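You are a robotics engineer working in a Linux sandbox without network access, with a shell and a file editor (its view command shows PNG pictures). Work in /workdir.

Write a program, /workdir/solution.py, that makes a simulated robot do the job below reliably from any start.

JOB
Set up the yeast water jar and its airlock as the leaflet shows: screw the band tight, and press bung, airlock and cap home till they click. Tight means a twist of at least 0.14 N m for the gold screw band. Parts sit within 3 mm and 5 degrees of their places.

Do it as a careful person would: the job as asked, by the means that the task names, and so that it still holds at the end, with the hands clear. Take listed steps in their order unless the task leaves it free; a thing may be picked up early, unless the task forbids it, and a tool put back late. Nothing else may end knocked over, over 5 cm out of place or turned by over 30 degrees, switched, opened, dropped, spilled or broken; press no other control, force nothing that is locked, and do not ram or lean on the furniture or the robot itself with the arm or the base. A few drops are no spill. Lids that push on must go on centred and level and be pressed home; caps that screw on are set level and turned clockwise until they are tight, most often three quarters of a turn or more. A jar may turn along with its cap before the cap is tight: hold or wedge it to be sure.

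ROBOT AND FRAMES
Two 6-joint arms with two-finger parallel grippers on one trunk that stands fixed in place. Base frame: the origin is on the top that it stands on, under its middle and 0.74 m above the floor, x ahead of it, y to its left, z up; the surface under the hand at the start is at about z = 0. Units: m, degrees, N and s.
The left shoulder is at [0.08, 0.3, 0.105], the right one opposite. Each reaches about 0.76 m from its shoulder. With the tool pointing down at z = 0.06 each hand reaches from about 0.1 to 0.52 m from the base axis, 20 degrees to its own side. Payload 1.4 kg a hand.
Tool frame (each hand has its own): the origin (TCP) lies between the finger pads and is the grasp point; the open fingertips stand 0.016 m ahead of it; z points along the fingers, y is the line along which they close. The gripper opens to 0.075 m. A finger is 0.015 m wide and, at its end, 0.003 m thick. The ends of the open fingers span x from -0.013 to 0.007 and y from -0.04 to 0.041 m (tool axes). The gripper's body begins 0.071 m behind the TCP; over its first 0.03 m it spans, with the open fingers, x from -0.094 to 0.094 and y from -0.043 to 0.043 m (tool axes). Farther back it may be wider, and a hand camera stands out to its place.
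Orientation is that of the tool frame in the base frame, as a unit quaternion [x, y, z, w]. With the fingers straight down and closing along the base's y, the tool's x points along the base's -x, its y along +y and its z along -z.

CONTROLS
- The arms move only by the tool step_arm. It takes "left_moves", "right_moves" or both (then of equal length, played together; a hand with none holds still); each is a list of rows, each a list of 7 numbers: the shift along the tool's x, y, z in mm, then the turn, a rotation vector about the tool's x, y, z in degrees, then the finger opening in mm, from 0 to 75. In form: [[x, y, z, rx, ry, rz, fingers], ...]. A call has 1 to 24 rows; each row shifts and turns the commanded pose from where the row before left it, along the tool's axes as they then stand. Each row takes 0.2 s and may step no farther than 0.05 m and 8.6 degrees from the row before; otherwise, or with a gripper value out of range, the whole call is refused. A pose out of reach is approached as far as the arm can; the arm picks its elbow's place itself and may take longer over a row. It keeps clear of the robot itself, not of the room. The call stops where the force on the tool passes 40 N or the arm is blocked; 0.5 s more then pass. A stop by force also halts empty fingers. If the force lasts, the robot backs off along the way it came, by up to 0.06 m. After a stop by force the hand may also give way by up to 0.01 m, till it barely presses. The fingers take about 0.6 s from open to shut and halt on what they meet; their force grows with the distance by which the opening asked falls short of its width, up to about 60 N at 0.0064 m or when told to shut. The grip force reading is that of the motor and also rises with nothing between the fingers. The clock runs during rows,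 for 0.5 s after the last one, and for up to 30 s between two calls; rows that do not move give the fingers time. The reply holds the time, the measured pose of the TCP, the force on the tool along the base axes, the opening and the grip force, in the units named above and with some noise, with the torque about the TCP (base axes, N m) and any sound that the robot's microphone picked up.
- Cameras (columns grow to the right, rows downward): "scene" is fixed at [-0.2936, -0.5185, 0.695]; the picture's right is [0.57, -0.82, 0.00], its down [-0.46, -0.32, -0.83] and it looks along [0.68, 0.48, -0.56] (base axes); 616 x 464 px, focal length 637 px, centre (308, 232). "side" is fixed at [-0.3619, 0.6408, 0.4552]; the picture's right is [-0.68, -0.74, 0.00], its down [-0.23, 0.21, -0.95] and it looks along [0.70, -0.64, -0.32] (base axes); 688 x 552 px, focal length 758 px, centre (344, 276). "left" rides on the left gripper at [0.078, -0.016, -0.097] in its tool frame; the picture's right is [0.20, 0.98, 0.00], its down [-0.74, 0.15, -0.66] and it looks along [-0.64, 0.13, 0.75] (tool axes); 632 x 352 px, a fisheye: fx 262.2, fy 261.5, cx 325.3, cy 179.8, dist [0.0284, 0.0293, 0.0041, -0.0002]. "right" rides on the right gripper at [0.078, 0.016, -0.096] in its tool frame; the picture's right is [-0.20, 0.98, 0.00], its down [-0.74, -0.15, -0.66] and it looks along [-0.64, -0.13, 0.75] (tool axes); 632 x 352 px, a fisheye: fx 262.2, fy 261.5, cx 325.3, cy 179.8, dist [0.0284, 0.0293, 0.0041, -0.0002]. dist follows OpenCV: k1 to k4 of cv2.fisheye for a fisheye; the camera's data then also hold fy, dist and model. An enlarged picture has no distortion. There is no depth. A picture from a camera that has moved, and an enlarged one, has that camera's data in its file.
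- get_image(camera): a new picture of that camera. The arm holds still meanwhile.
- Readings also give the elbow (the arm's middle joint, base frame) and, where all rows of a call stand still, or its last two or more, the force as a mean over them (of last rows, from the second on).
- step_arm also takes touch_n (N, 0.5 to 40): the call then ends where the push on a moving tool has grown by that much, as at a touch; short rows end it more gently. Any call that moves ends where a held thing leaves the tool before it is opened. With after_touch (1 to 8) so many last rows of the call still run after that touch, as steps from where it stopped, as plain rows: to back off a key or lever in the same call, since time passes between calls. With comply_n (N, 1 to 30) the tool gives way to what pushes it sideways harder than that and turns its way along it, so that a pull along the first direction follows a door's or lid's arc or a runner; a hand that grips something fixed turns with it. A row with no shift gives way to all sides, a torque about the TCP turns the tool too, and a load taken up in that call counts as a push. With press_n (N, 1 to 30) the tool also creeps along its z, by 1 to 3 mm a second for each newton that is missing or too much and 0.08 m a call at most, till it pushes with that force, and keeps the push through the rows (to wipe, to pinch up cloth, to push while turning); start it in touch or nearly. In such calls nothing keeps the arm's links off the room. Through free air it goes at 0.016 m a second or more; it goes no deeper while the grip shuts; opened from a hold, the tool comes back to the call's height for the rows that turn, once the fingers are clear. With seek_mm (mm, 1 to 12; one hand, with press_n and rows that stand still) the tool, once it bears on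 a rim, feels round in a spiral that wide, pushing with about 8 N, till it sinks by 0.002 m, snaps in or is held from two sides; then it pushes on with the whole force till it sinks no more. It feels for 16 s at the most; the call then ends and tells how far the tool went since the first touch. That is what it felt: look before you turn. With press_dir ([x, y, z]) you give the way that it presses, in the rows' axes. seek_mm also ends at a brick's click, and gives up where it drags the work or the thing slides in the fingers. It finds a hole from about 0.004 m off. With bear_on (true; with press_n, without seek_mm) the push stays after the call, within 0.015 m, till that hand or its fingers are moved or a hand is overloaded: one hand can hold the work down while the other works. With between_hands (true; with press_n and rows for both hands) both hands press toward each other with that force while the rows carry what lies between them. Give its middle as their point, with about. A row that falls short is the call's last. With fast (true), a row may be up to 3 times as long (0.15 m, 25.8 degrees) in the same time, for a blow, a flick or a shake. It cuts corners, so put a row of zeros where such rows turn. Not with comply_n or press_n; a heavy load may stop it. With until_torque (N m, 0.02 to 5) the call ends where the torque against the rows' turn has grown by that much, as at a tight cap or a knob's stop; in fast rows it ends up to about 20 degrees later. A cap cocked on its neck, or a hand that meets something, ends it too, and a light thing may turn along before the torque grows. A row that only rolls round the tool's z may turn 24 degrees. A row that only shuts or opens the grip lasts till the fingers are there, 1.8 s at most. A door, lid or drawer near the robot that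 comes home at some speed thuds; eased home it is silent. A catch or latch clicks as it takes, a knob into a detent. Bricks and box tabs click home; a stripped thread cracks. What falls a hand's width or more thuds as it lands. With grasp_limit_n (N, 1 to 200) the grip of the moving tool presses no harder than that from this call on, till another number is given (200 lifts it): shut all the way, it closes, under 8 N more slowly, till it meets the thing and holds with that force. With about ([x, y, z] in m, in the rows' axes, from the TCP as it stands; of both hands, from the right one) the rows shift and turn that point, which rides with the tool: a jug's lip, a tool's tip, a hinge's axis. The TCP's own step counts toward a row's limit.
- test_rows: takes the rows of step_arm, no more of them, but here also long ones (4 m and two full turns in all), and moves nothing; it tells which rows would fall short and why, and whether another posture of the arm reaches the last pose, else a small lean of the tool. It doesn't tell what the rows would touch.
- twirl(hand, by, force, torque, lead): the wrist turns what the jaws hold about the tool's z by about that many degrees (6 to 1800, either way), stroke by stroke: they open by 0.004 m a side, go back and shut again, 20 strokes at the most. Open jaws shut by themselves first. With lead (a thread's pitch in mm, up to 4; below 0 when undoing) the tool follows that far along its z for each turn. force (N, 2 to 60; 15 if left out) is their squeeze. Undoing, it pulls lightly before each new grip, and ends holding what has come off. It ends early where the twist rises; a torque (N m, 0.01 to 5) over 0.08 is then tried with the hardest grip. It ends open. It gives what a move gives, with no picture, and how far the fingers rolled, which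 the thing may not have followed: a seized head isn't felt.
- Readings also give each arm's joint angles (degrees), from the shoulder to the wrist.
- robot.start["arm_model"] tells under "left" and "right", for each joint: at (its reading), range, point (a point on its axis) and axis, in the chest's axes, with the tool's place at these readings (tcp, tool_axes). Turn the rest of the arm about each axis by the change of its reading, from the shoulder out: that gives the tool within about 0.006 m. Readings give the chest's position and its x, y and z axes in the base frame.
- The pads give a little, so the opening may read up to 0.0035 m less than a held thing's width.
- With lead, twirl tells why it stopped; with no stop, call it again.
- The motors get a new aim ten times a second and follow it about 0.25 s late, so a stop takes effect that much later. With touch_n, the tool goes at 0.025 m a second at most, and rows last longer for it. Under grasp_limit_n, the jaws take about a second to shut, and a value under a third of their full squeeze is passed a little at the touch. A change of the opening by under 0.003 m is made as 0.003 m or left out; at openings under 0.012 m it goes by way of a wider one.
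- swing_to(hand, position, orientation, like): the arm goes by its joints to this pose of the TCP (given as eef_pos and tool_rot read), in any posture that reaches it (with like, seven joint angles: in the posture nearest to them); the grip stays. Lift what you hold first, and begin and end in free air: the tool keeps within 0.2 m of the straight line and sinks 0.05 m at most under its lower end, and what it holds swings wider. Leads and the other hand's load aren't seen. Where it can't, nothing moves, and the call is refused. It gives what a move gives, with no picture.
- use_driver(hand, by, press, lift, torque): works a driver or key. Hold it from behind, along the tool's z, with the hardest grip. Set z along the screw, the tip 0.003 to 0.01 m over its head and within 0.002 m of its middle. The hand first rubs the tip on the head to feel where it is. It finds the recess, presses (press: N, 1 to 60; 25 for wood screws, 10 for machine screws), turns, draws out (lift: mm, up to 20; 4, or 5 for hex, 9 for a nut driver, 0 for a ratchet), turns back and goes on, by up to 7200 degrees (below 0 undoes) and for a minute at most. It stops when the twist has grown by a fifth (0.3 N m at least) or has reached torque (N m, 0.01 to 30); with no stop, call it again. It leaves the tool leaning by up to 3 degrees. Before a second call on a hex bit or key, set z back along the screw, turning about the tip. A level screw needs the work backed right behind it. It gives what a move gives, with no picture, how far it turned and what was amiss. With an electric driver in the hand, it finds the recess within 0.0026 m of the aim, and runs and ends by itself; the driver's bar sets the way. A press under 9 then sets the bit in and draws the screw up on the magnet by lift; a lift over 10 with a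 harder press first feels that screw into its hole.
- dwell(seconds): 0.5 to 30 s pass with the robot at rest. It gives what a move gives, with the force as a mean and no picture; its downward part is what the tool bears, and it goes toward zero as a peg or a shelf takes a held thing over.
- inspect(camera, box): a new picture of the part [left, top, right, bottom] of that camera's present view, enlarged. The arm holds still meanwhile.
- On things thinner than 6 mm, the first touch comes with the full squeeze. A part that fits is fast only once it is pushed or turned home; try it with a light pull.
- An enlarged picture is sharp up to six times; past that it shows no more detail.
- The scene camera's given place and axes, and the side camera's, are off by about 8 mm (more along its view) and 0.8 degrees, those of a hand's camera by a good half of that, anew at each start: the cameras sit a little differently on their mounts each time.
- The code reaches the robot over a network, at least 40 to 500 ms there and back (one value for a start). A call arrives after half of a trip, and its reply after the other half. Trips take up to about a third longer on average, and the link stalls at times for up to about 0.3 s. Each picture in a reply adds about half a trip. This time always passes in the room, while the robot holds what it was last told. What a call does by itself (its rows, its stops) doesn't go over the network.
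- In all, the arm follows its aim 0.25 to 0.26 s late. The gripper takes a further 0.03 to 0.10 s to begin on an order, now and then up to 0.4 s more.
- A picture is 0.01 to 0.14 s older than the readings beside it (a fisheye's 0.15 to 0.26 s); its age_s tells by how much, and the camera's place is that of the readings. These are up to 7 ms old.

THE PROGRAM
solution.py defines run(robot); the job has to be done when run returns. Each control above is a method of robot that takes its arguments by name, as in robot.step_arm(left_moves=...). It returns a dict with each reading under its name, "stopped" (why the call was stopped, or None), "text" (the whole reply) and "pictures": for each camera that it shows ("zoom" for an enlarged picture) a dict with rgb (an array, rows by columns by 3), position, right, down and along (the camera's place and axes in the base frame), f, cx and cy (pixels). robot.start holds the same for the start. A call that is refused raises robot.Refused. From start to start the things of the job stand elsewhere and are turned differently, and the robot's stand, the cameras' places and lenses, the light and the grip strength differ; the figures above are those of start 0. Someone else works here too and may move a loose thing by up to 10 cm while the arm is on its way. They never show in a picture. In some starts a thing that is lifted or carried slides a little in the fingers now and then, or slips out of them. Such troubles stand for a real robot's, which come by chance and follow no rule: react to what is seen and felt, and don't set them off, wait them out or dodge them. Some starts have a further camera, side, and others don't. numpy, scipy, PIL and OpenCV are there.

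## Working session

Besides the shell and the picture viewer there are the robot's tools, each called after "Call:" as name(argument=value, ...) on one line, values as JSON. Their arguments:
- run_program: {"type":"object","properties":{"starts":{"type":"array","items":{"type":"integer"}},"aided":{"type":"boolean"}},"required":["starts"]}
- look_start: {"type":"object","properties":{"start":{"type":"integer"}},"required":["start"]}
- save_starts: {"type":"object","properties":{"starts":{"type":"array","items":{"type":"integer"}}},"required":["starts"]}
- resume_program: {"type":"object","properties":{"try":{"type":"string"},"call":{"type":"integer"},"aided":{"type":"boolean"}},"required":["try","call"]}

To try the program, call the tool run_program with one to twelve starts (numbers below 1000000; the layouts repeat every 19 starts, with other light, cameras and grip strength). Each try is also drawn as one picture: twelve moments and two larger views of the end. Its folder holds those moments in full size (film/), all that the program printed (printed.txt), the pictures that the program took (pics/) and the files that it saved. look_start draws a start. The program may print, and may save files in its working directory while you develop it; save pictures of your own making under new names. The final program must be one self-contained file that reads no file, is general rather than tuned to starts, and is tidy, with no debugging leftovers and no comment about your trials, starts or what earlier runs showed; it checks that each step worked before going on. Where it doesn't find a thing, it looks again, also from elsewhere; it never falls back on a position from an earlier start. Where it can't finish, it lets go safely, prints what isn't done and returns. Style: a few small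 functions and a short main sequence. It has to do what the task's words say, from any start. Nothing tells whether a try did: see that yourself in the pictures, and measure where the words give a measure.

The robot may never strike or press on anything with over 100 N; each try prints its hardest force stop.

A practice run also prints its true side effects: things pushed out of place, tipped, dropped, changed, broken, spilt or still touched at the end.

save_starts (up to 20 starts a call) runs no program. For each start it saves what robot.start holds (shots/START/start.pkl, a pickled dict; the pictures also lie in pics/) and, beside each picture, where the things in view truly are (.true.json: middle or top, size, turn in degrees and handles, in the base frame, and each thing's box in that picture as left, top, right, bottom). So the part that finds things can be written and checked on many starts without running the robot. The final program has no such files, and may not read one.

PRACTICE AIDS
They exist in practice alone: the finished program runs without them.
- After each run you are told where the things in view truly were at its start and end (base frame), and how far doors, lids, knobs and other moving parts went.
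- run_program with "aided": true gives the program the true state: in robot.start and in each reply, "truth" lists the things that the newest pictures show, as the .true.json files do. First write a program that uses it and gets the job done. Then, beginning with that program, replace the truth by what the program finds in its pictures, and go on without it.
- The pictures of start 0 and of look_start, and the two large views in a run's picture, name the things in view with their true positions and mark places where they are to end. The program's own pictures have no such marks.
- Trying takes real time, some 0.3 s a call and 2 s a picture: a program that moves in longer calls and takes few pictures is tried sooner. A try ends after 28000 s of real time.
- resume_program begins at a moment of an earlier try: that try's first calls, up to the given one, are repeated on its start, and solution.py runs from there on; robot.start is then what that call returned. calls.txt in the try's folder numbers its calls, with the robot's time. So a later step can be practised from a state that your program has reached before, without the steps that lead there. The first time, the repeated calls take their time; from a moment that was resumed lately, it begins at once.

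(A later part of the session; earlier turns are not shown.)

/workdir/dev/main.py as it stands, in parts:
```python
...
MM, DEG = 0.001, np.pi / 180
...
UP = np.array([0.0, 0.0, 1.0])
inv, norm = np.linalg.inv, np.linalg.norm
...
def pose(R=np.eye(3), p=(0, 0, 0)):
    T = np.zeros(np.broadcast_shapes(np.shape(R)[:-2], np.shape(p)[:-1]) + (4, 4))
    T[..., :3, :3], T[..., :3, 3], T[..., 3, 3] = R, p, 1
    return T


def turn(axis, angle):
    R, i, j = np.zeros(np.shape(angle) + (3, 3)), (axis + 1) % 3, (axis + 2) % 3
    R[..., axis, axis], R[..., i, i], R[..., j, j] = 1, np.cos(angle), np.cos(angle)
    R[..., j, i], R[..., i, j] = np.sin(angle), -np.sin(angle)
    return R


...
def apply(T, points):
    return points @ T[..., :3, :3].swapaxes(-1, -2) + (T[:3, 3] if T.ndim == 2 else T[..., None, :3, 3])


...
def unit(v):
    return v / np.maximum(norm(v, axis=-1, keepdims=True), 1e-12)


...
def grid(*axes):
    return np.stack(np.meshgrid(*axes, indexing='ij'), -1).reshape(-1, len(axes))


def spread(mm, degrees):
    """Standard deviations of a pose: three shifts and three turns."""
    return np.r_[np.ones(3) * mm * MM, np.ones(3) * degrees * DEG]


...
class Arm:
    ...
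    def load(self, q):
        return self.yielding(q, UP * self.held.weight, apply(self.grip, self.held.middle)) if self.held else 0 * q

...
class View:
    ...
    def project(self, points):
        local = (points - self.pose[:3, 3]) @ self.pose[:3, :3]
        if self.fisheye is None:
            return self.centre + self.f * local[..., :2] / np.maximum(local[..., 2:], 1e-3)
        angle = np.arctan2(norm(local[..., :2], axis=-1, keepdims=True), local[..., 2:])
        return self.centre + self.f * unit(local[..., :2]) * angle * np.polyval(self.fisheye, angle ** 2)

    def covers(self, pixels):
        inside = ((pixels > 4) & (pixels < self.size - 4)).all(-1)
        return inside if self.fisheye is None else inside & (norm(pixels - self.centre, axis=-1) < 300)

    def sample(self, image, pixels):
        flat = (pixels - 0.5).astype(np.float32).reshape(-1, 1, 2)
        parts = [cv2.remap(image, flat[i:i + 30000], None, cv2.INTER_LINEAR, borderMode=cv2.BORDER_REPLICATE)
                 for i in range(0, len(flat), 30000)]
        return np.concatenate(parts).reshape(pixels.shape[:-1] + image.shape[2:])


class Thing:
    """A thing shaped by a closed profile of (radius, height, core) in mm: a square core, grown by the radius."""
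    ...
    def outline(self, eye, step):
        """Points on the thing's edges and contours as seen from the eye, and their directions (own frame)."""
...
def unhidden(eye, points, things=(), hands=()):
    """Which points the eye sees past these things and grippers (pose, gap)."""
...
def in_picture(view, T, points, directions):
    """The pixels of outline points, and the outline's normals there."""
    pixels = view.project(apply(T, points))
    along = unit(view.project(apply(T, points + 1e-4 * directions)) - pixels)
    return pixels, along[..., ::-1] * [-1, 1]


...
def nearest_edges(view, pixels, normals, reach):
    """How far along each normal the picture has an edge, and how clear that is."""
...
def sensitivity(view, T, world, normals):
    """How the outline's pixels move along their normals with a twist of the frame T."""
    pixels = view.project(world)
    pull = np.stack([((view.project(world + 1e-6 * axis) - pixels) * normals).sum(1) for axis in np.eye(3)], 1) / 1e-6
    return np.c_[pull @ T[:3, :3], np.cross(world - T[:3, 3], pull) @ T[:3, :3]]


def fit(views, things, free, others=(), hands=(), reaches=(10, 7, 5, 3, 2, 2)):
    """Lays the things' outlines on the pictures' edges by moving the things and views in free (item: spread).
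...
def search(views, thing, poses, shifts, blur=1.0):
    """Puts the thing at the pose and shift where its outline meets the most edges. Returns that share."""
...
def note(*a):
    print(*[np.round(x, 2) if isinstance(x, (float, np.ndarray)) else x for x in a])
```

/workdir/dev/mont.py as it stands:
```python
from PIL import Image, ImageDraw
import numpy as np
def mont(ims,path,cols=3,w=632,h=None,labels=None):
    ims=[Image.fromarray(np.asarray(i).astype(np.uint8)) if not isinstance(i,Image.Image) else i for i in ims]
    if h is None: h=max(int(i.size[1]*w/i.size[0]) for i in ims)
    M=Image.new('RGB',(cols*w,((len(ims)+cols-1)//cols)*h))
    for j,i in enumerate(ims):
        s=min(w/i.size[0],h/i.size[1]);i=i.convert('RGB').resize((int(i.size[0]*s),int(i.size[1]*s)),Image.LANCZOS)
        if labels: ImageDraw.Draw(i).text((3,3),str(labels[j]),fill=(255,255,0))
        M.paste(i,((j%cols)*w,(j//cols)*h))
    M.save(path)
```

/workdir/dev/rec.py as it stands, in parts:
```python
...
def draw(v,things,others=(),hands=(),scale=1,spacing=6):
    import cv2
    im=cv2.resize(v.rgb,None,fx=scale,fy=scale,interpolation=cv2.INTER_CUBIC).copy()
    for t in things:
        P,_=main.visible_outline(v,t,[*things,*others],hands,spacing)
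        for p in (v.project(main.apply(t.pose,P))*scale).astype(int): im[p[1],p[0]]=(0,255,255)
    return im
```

```bash
cd /workdir; cat > dev/v1.py <<'E'
import sys;sys.path.insert(0,'/workdir/dev')
from main import *
from rec import *
from mont import *
cell,V,D=load(sys.argv[1]);ims=[];lab=[]
for n in sys.argv[2:]:
    vs=[v for v in V if v.tag==n];th=cell.things[n]
    search(vs,th,[th.pose],grid(np.arange(-.012,.012,.001),np.arange(-.012,.012,.001),[0]),4)
    sh=fit(vs,[th],{th:spread(5,[.01,.01,3]),**{v:spread(.4,.12) for v in vs}},reaches=(16,12,8,6,4,3))
    note(n,th.pose[:3,3]*1e3,sh)
    for v in vs: ims.append(draw(v,[th]));lab.append(n)
mont(ims,'/workdir/pics/w.png',cols=4,w=500,h=500,labels=lab)
E
python3 dev/v1.py runs/011_start38 jar strainer disc band
```

```text
jar [438.59 184.23  12.89] [0.37]
strainer [219.97 232.29  12.21] [0.53]
disc [305.44 328.36  12.64] [0.77]
band [380.96 275.69  11.8 ] [0.53]
```

View /workdir/pics/w.png

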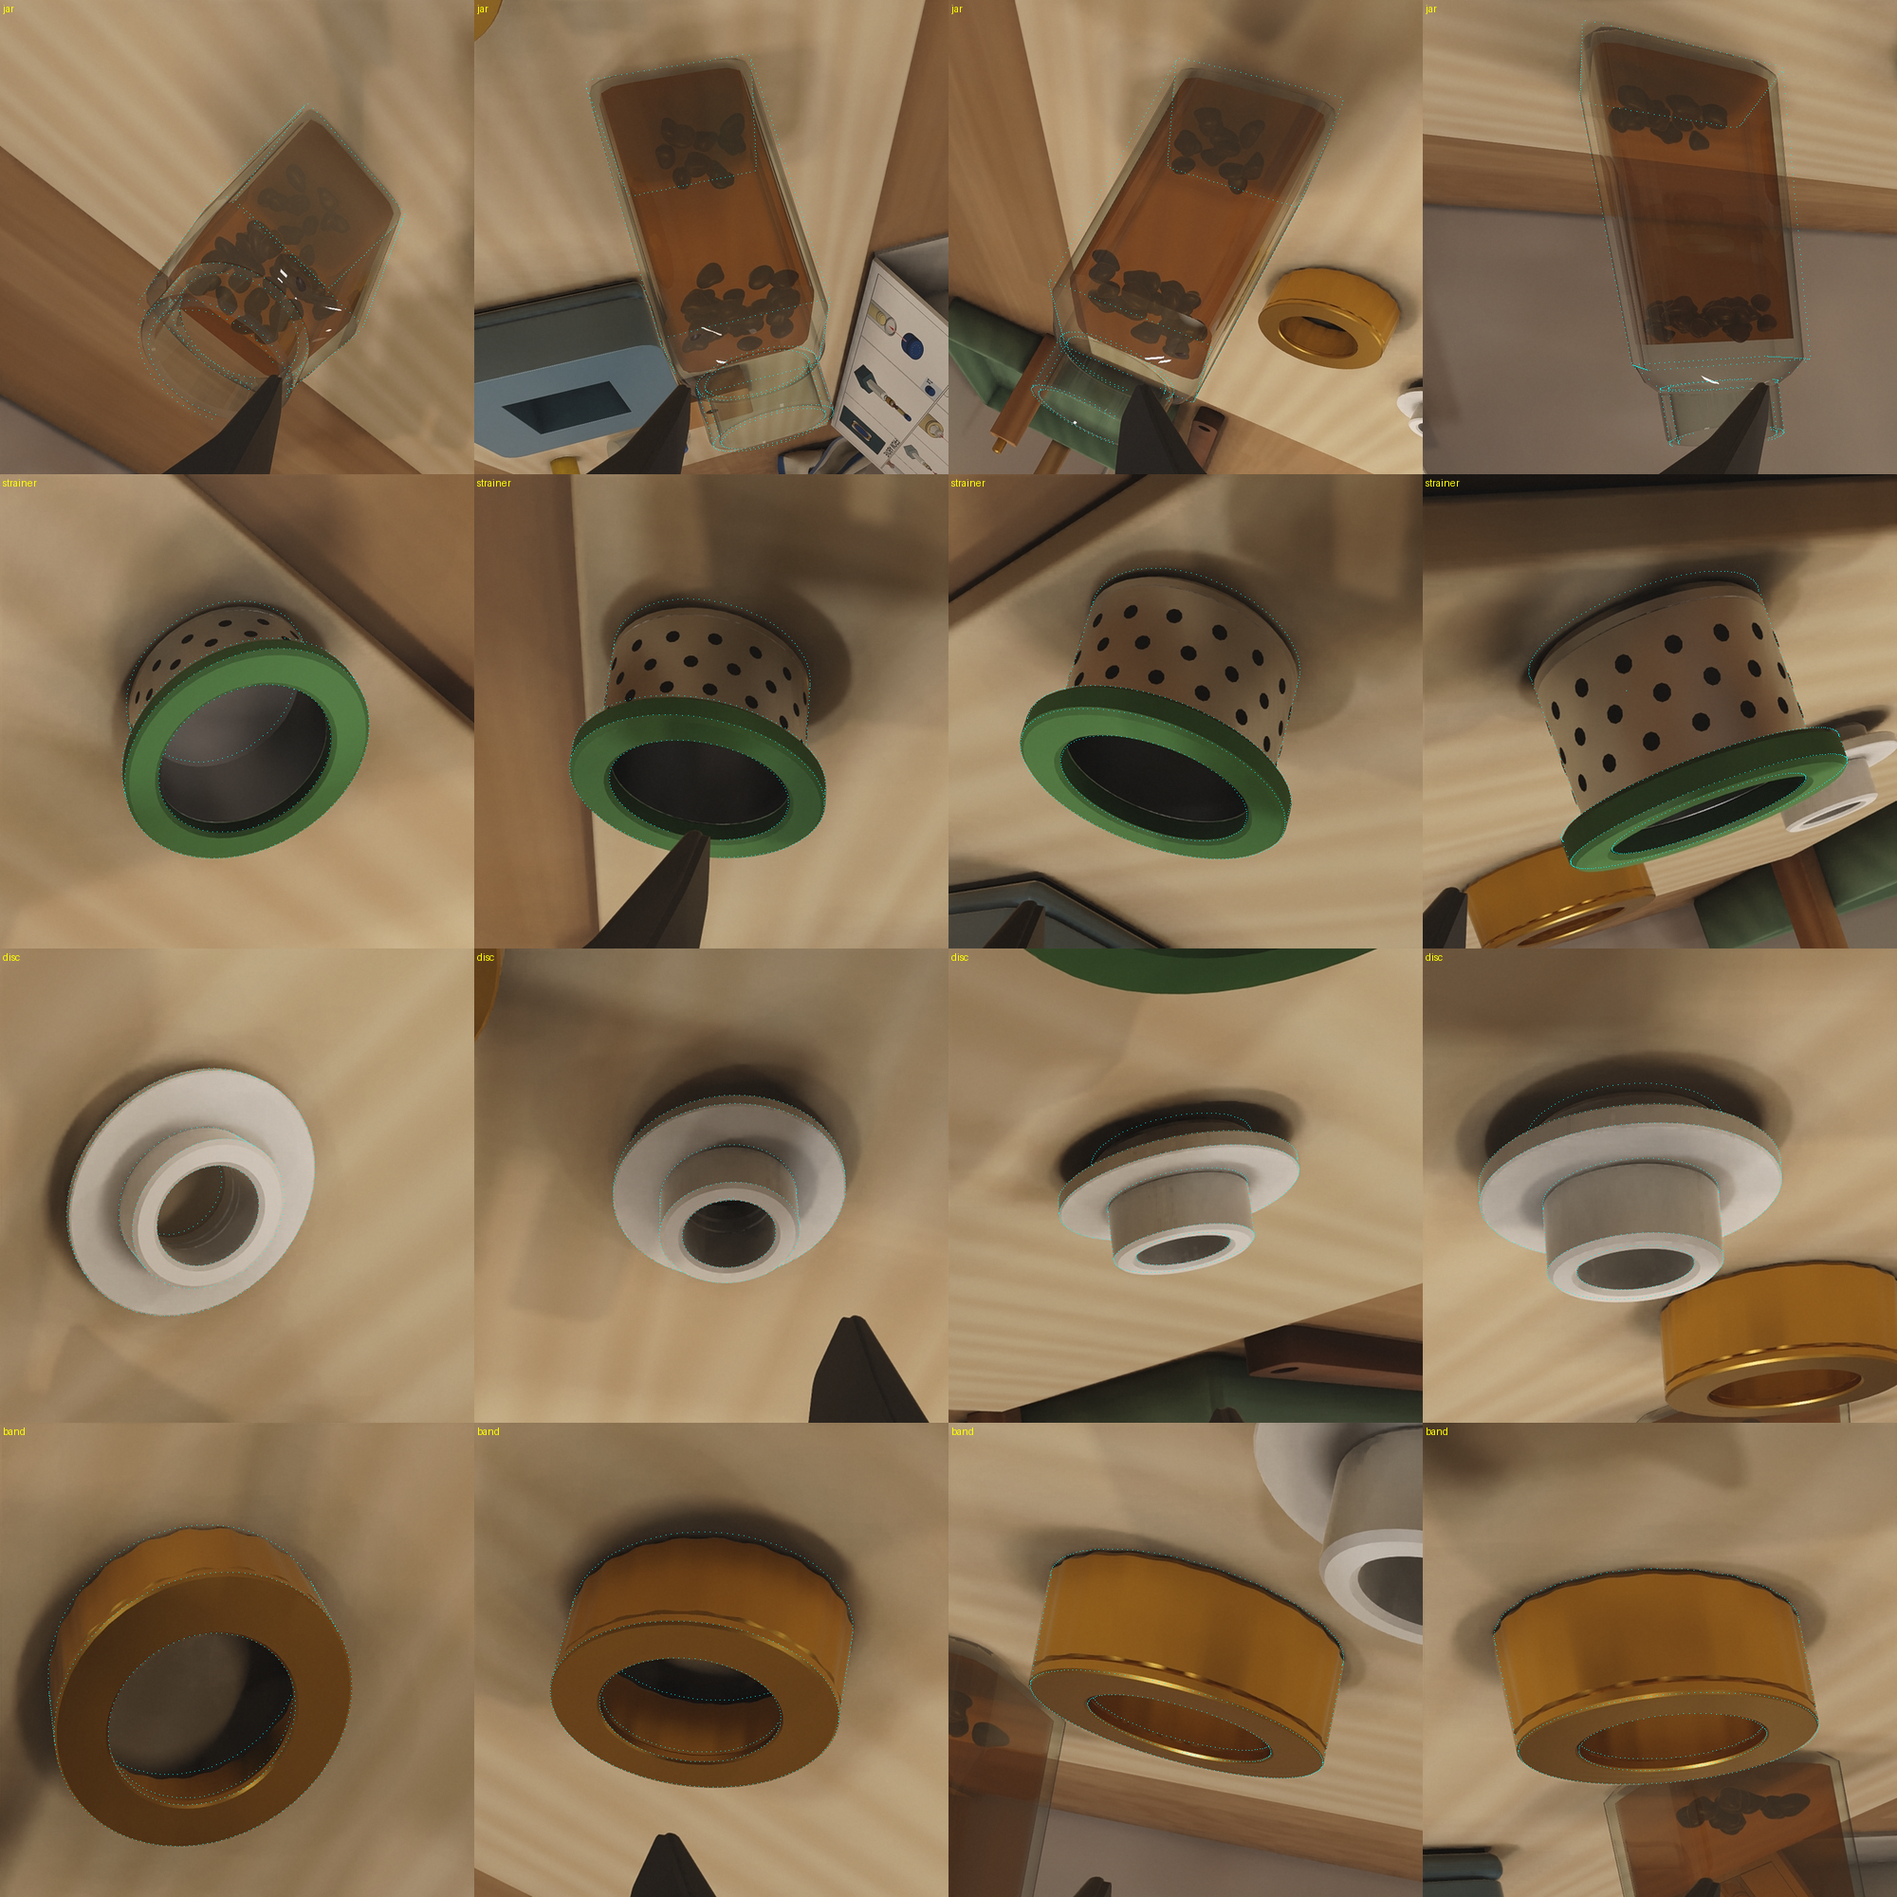

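```bash
cd /workdir; cat > dev/v2.py <<'E'
import sys;sys.path.insert(0,'/workdir/dev')
from main import *
from rec import *
from mont import *
def evidence(vs,th,ppm=14,rmax=None):
    R=(rmax or th.radius/MM+2);H=th.height/MM+3
    rs=np.arange(0,R,1/ppm)*MM;zs=np.arange(-2,H,1/ppm)*MM;g=grid(zs,rs);tot=0
    for v in vs:
        G=[cv2.Sobel(np.log(v.smooth+.1),-1,*d) for d in ((1,0),(0,1))]
        def f(x): m=x.mean(-1,keepdims=True);return np.concatenate([m,2*(x-m)],-1)
        gx,gy=f(G[0]),f(G[1]);xx,yy,xy=(gx*gx).sum(-1),(gy*gy).sum(-1),(gx*gy).sum(-1)
        S=np.dstack([xx,yy,xy]).astype(np.float32)
        for a in np.arange(0,360,12)*DEG:
            P=np.c_[g[:,1]*np.cos(a),g[:,1]*np.sin(a),g[:,0]];u,n=in_picture(v,th.pose,P,np.array([-np.sin(a),np.cos(a),0]))
            s=v.sample(S,u);e=np.sqrt(np.maximum(s[:,0]*(n[:,0]**2-3*n[:,1]**2)+s[:,1]*(n[:,1]**2-3*n[:,0]**2)+8*s[:,2]*n[:,0]*n[:,1],0))
            tot=tot+e/(e+.4)*v.covers(u)
    m=tot.reshape(len(zs),len(rs));m=(m-np.percentile(m,20))/(m.max()-np.percentile(m,20))
    im=cv2.applyColorMap((m.clip(0,1)*255).astype(np.uint8),cv2.COLORMAP_INFERNO)[...,::-1].copy()
    from scipy.ndimage import maximum_filter
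    ms=cv2.GaussianBlur(m,(0,0),1.2);pk=np.argwhere((ms==maximum_filter(ms,int(ppm*.9)))&(ms>.3))
    print(th.name,[(round(float(rs[j]/MM),2),round(float(zs[i]/MM),2),round(float(ms[i,j]),2)) for i,j in pk if j>2*ppm])
    for r in range(0,int(R),5):
        for z in range(0,int(H),5): cv2.circle(im,(int(r*ppm),int((z+2)*ppm)),1,(0,255,255))
    return im[::-1]
def side(v,th,ppm=14):
    R=th.radius/MM+3;H=th.height/MM+6;e=apply(inv(th.pose),v.pose[:3,3]);d=unit(np.cross(e,UP))
    rs=np.arange(-int(R),int(R),1/ppm)*MM;zs=np.arange(-6,H,1/ppm)*MM;g=grid(zs,rs)
    im=v.sample(v.rgb,v.project(apply(th.pose,g[:,1:]*d+g[:,:1]*UP))).reshape(len(zs),len(rs),3)
    im=(255*(im/255.)**.6).astype(np.uint8)
    for r in range(-int(R)//5*5+5,int(R),5):
        for z in range(0,int(H),5): cv2.circle(im,(int((r+int(R))*ppm),int((z+6)*ppm)),1,(0,255,255))
    return im[::-1],np.degrees(np.arcsin(unit(e-th.middle)[2]))
if __name__=='__main__':
  cell,V,D=load(sys.argv[1]);ims=[];lab=[]
  for n in sys.argv[2:]:
    vs=[v for v in V if v.tag==n];th=cell.things[n]
    search(vs,th,[th.pose],grid(np.arange(-.012,.012,.001),np.arange(-.012,.012,.001),[0]),4)
    sh=fit(vs,[th],{th:spread(5,[.01,.01,3]),**{v:spread(.4,.12) for v in vs}},reaches=(16,12,8,6,4,3))
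    ims.append(evidence(vs,th));lab.append(n);im,el=side(vs[-1],th);ims.append(im);lab.append(round(el))
  mont(ims,'/workdir/pics/w.png',cols=4,w=490,h=420,labels=lab)
E
python3 dev/v2.py runs/011_start38 strainer disc band bung float cap
```

```text
strainer [(18.21, 0.93, 0.42), (18.86, 1.86, 0.41), (20.14, 22.86, 0.32), (17.36, 24.29, 0.44), (16.86, 25.0, 0.46), (23.07, 25.07, 0.6), (15.64, 27.0, 0.32), (16.5, 28.93, 0.97), (23.36, 28.93, 0.95), (17.29, 29.79, 0.85), (22.5, 29.79, 0.77)]
disc [(23.0, 7.0, 0.47), (23.0, 9.5, 0.84), (13.43, 9.79, 0.33), (13.57, 10.36, 0.34), (11.36, 19.07, 0.32), (8.93, 20.14, 0.96), (13.57, 20.14, 0.6), (9.79, 20.86, 0.74), (12.71, 20.86, 0.64), (9.5, 21.93, 0.33)]
band [(27.43, -0.64, 0.46), (28.36, 0.79, 0.53), (28.5, 17.71, 0.42), (18.5, 18.07, 0.3), (28.79, 18.57, 0.45), (18.0, 20.36, 0.89), (28.57, 20.36, 0.97)]
bung [(8.5, 0.86, 0.41), (13.93, 13.43, 0.48), (14.14, 14.43, 0.39), (4.93, 22.64, 0.96), (14.0, 22.86, 0.84), (13.14, 23.5, 0.51), (6.21, 23.57, 0.55)]
float [(7.79, -2.0, 0.38), (8.93, -1.07, 0.37), (10.93, -0.0, 0.52), (12.14, 0.86, 0.56), (12.0, 1.79, 0.51), (12.07, 2.64, 0.52), (12.14, 24.0, 0.31), (6.07, 28.5, 0.32), (12.21, 29.14, 0.31), (12.14, 30.71, 0.42), (12.0, 31.21, 0.43), (12.29, 32.07, 0.37), (12.0, 34.93, 0.97), (10.93, 35.43, 0.56), (7.86, 36.29, 0.31), (10.57, 36.57, 0.55)]
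cap [(22.57, 1.71, 0.49), (22.64, 12.21, 0.97), (21.5, 13.0, 0.82)]
```

View /workdir/pics/w.png

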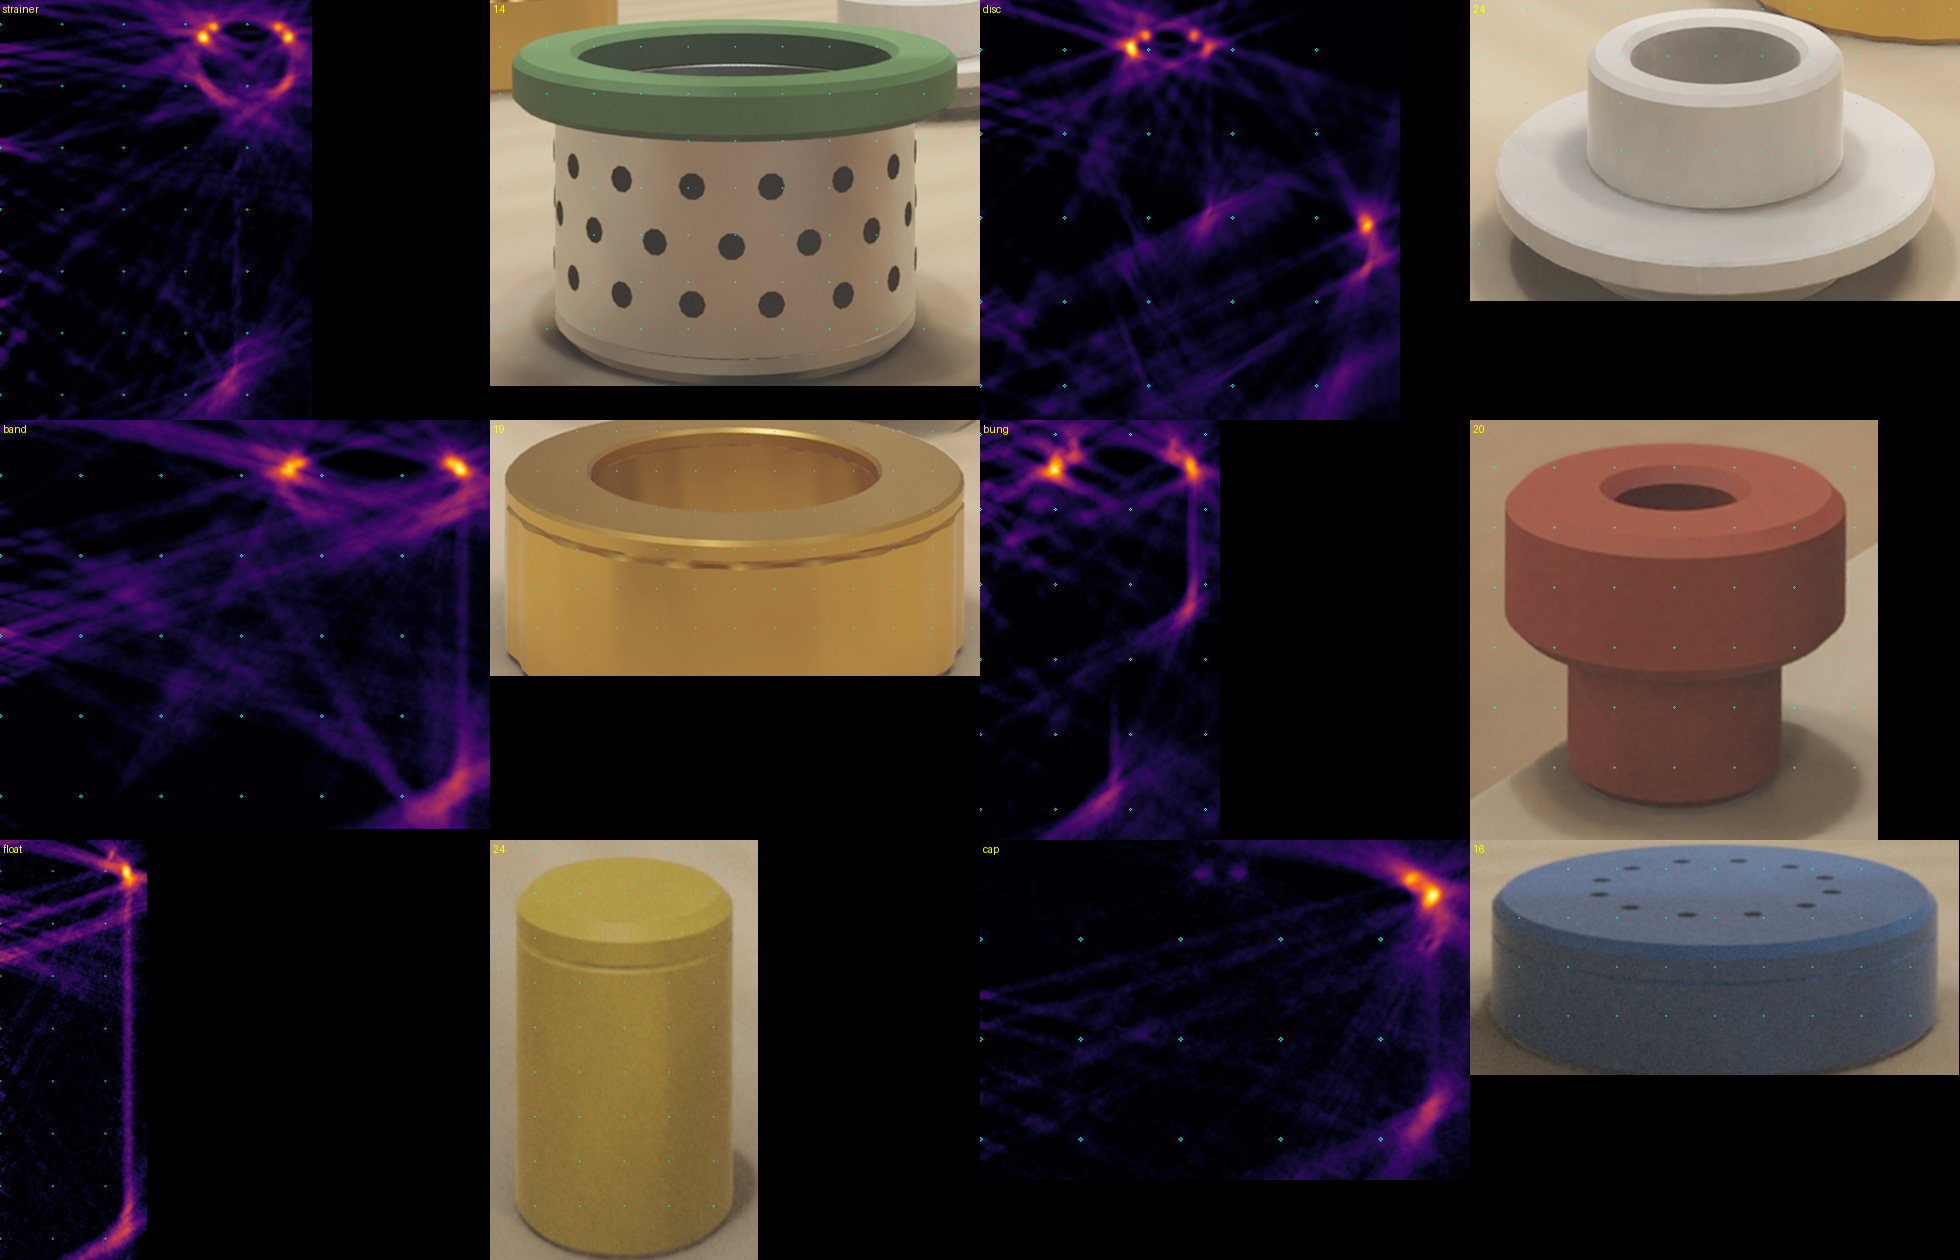

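```bash
cd /workdir; cat > dev/v3.py <<'E'
import sys;sys.path.insert(0,'/workdir/dev')
from v2 import *
cell,V,D=load('runs/011_start38');th=cell.jar
vs=[v for v in V if v.tag=='jar']
th.pose=pose(turn(2,177*DEG),[.4386,.1850,.012])
ims=[];lab=[]
for v in vs[1:]:
    e=apply(inv(th.pose),v.pose[:3,3]);print(e*1e3)
    im=v.rgb[::-1,::-1];im=(255*(im/255.)**.7).astype(np.uint8);im=cv2.resize(im,None,fx=2,fy=2,interpolation=cv2.INTER_CUBIC)
    ims.append(im[:, 300:960] if v is not vs[2] else im[:,250:910])
mont(ims,'/workdir/pics/w.png',cols=3,w=660)
E
python3 dev/v3.py
```

```text
[  18.   -203.84  180.56]
[ 39.53 213.1  175.72]
[217.58  52.69  86.92]
```

View /workdir/pics/w.png

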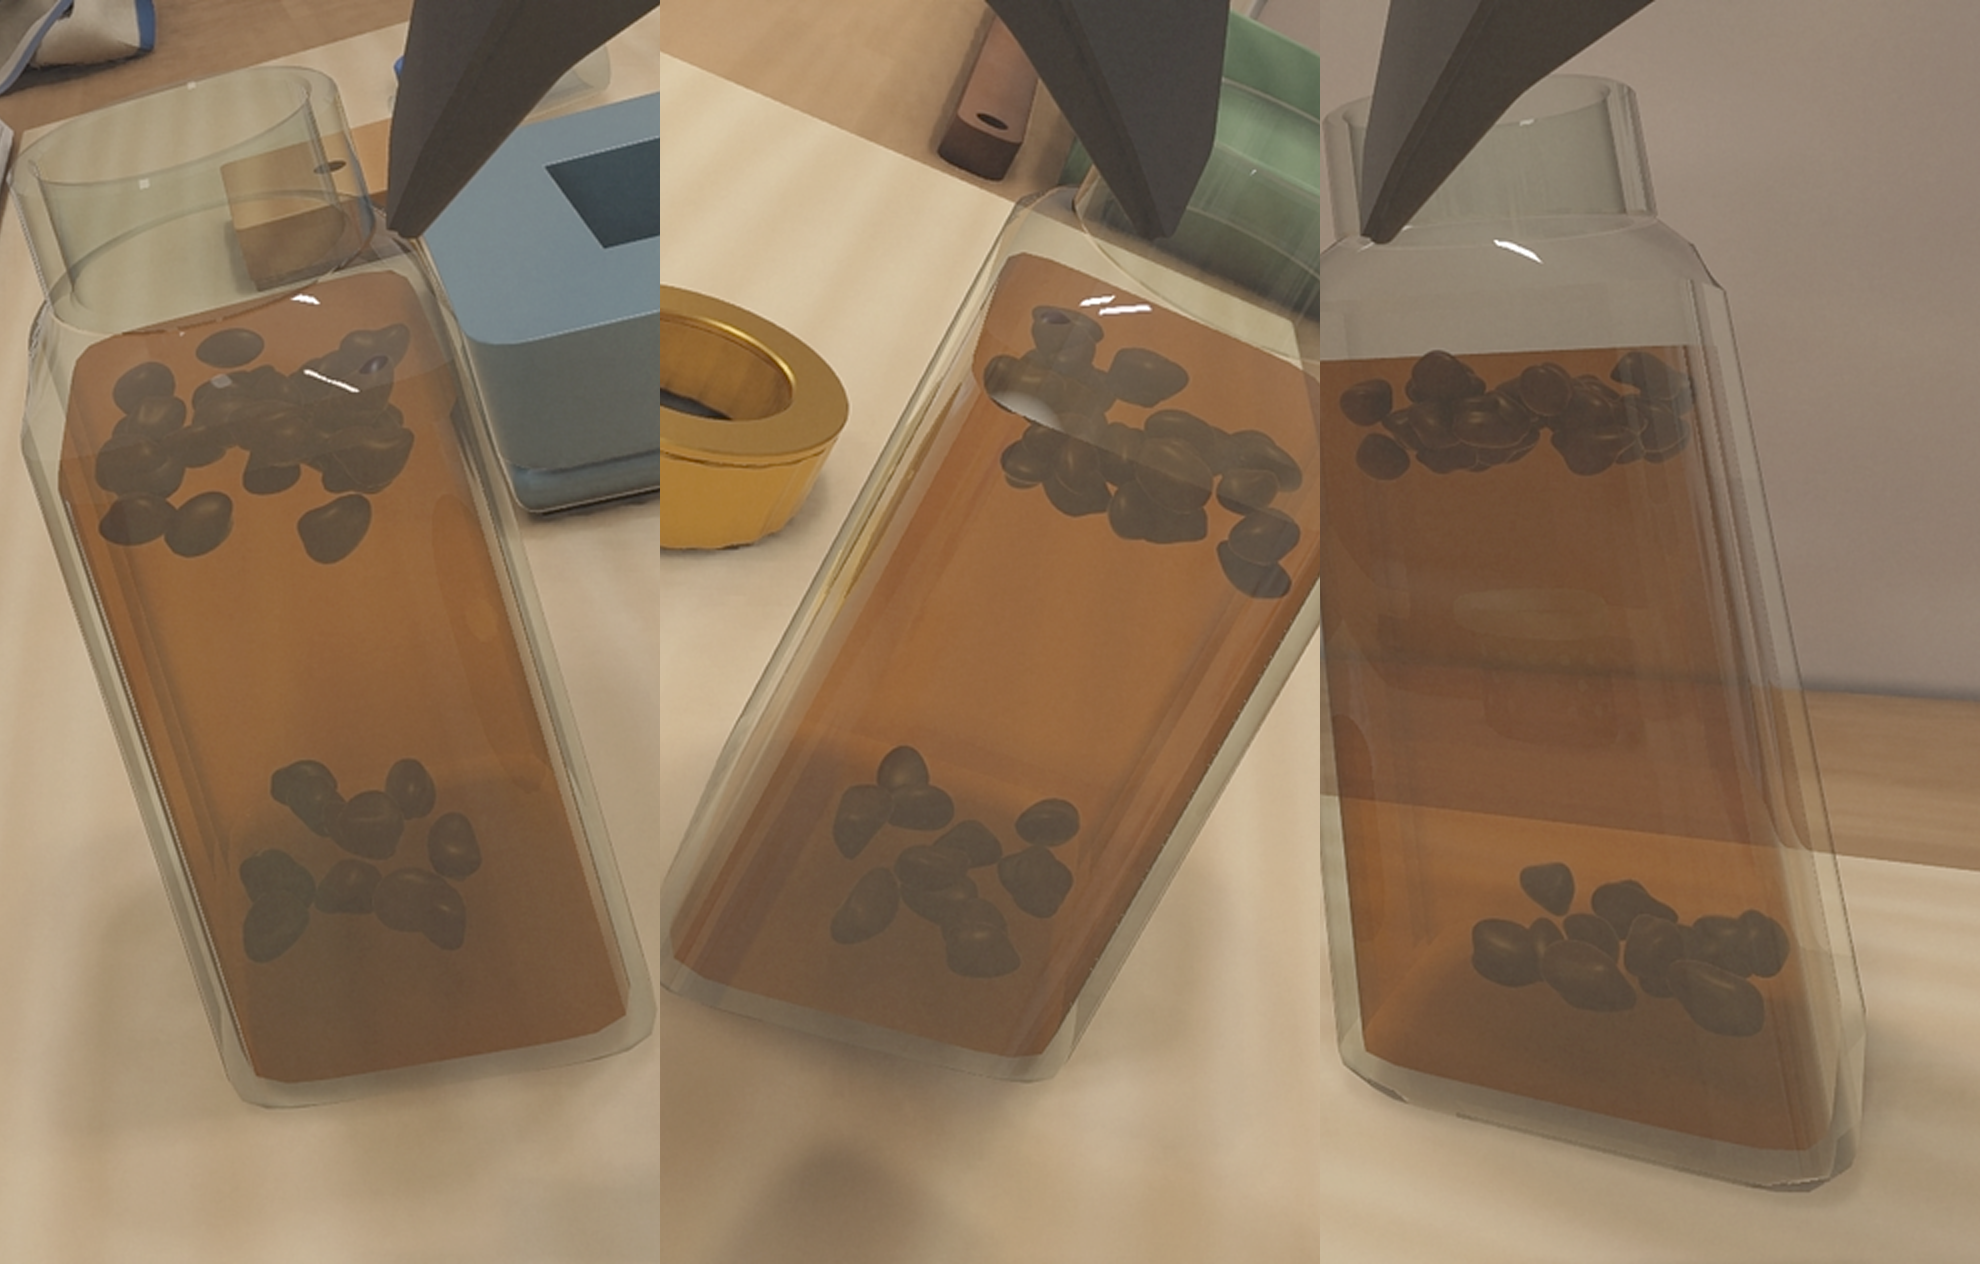

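```bash
cd /workdir; cat > dev/refine.py <<'E'
import sys;sys.path.insert(0,'/workdir/dev')
from main import *
from rec import *
from mont import *
def refine(make,p0,groups,reaches=(6,5,4,3,2,2,2),sig=.6,others=lambda g:()):
    """make(**p)->Thing; groups: list of dict(views,pose,free)"""
    p=dict(p0);K=list(p)
    for reach in reaches:
        H=np.eye(len(K))/sig**2;b=np.array([p0[k]-p[k] for k in K])/sig**2;hit=[]
        for g in groups:
            th=make(**p);th.pose=g['pose'];vs=g['views'];hands=g.get('hands',())
            fr={th:g.get('free',spread(3,[.3,.3,3])),**{v:spread(.4,.12) for v in vs}}
            hit.append(fit(vs,[th],fr,g.get('others',()),hands,reaches=(reach,reach))[0]);g['pose']=th.pose
            Js=[];O=[];W=[]
            for v in vs:
                eye=apply(inv(th.pose),v.pose[:3,3]);step=5*norm(eye-th.middle)/v.f[0]
                P,Dn=th.outline(eye,step);keep=v.covers(v.project(apply(th.pose,P)))
                keep[keep]=unhidden(v.pose[:3,3],apply(th.pose,P[keep]),[th,*g.get('others',())],[(v.pose@inv(v.arm.eye()),v.gap),*hands])
                u,n=in_picture(v,th.pose,P[keep],Dn[keep]);off,cl=nearest_edges(v,u,n,reach);J=[]
                for k in K:
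                    P2=make(**{**p,k:p[k]+1e-5}).outline(eye,step)[0]
                    J.append(((v.project(apply(th.pose,P2[keep]))-u)*n).sum(1)/1e-5 if P2.shape==P.shape else 0*off)
                Js.append(np.hstack([np.array(J).T]+[sensitivity(v,it.pose,apply(th.pose,P[keep]),n)*(1 if it is th else -1 if it is v else 0) for it in fr]));O.append(off);W.append(cl/(1+(off/(reach/3))**2)**2/(reach/3)**2)
            J=np.vstack(Js);O=np.concatenate(O);W=np.concatenate(W);A=J.T@(J*W[:,None]);c=J.T@(W*O);m=len(K)
            A[m:,m:]+=np.diag(np.concatenate(list(fr.values()))**-2.)*5;S=A[:m,m:]@inv(A[m:,m:]);H+=A[:m,:m]-S@A[m:,:m];b+=c[:m]-S@c[m:]
        d=np.linalg.solve(H,b)
        for k,x in zip(K,d): p[k]+=x
    print(' '.join(f'{k}={p[k]:.2f}({s:.2f})' for k,s in zip(K,np.sqrt(np.diag(inv(H))))),np.round(hit,2))
    return p
E
cat > dev/v4.py <<'E'
from refine import *
cell,V,D=load('/workdir/runs/011_start38')
vs=[v for v in V if v.tag=='jar']
def liq(h,r,z0,z1): return Thing('jar',[(0,z0),(r,z0,h-r),(r,z1,h-r),(0,z1)],clear=False)
g=dict(views=vs,pose=pose(turn(2,177*DEG),[.4386,.1850,.012]),free=spread([3,3,.01],[.01,.01,3]))
p=refine(liq,dict(h=25.5,r=4,z0=4,z1=87),[g],reaches=(12,10,8,6,4,3,2,2),sig=2)
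print(g['pose'][:3,3])
def jar(h,r,c,zs,ro,ri,zn,zt,lh,lr,z0,z1): return Thing('jar',[(0,0),(r-c,0,h-r),(r,c,h-r),(r,zs,h-r),(ro,zn),(ro,zt),(ri,zt),(ri,zn),(0,zn),(0,z1),(lr,z1,lh-lr),(lr,z0,lh-lr),(0,z0)],clear=True,faint=(1,))
p=refine(jar,dict(h=29,r=6,c=1,zs=95,ro=23,ri=19.7,zn=105,zt=126,lh=p['h'],lr=p['r'],z0=p['z0'],z1=p['z1']),[g],reaches=(6,5,4,3,3,2,2),sig=1)
th=jar(**p);th.pose=g['pose']
mont([draw(v,[th],scale=2)[::-1,::-1][:,300:960] for v in vs[1:]],'/workdir/pics/w.png',cols=3,w=660)
E
cd dev; python3 v4.py
```

```text
h=26.22(0.03) r=8.55(0.13) z0=3.20(0.19) z1=87.36(0.14) [0.81]
[0.44 0.18 0.01]
h=28.82(0.02) r=8.41(0.09) c=0.55(0.16) zs=95.05(0.12) ro=23.36(0.02) ri=19.54(0.03) zn=105.17(0.12) zt=125.82(0.11) lh=26.38(0.02) lr=8.87(0.10) z0=3.13(0.16) z1=87.06(0.12) [0.6]
```

View /workdir/pics/w.png

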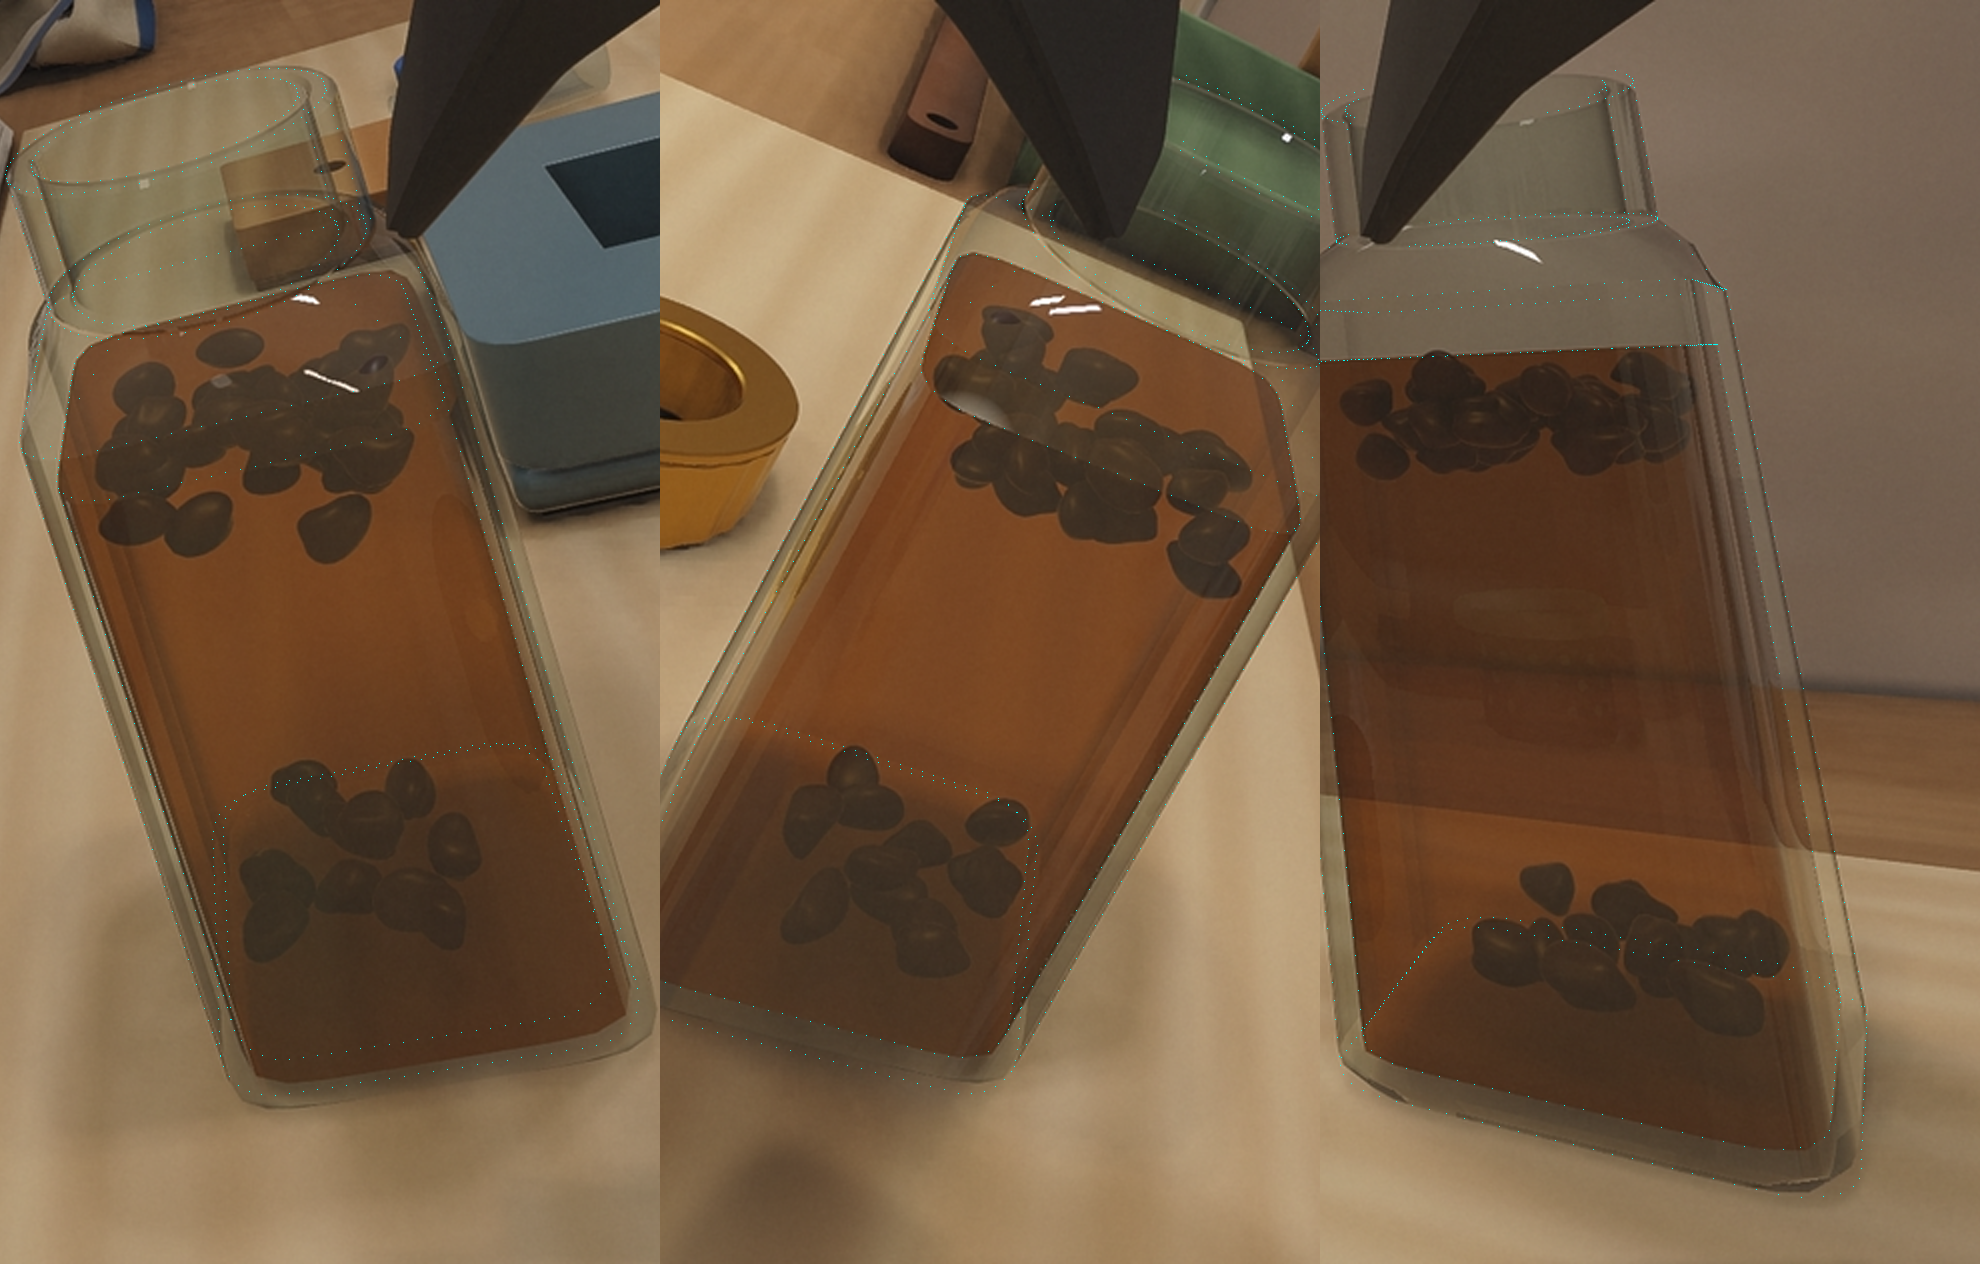

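```bash
cd /workdir; cat > dev/v4.py <<'E'
from refine import *
cell,V,D=load('/workdir/runs/011_start38')
vs=[v for v in V if v.tag=='jar']
def liq(h,r,z0,z1): return Thing('jar',[(0,z0),(r,z0,h-r),(r,z1,h-r),(0,z1)],clear=False)
for h in (25,26,27):
  for z0 in (1,2,3,4,5):
    th=liq(h,7,z0,87);sc=search(vs,th,[pose(turn(2,177*DEG),[.4386,.1850,.012])],grid(np.arange(-.003,.003,.0005),np.arange(-.003,.003,.0005),[0]),1.5);print(h,z0,round(sc,3),th.pose[:3,3]*1e3)
T=pose(turn(2,177*DEG),[.4386,.1850,.012]);ims=[]
for v in vs[1:]:
    e=apply(inv(T),v.pose[:3,3]);k=np.abs(e[:2]).argmax();s=np.sign(e[k])
    g=grid(np.arange(-8,25,.05),np.arange(-36,36,.05))*MM;P=np.zeros((len(g),3));P[:,k]=s*.0265;P[:,1-k]=g[:,1];P[:,2]=g[:,0]
    im=v.sample(v.rgb,v.project(apply(T,P))).reshape(660,1440,3);im=(255*(im/255.)**.7).astype(np.uint8)
    for a in range(20,1440,100):
        for b in range(60,660,100): cv2.circle(im,(a,b),2,(0,255,255))
    ims.append(im[::-1])
mont(ims,'/workdir/pics/w.png',cols=2,w=960)
E
cd dev; python3 v4.py
```

```text
25 1 0.522 [439.6 186.5  12. ]
25 2 0.531 [439.6 186.5  12. ]
25 3 0.538 [439.6 186.5  12. ]
25 4 0.499 [439.6 186.5  12. ]
25 5 0.497 [439.6 186.5  12. ]
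26 1 0.606 [438.1 184.5  12. ]
26 2 0.598 [438.6 184.5  12. ]
26 3 0.613 [438.1 184.5  12. ]
26 4 0.568 [438.1 184.5  12. ]
26 5 0.526 [438.1 184.5  12. ]
27 1 0.561 [438.6 187.   12. ]
27 2 0.572 [437.6 185.5  12. ]
27 3 0.611 [437.6 185.5  12. ]
27 4 0.624 [437.6 185.5  12. ]
27 5 0.561 [437.6 185.5  12. ]
```

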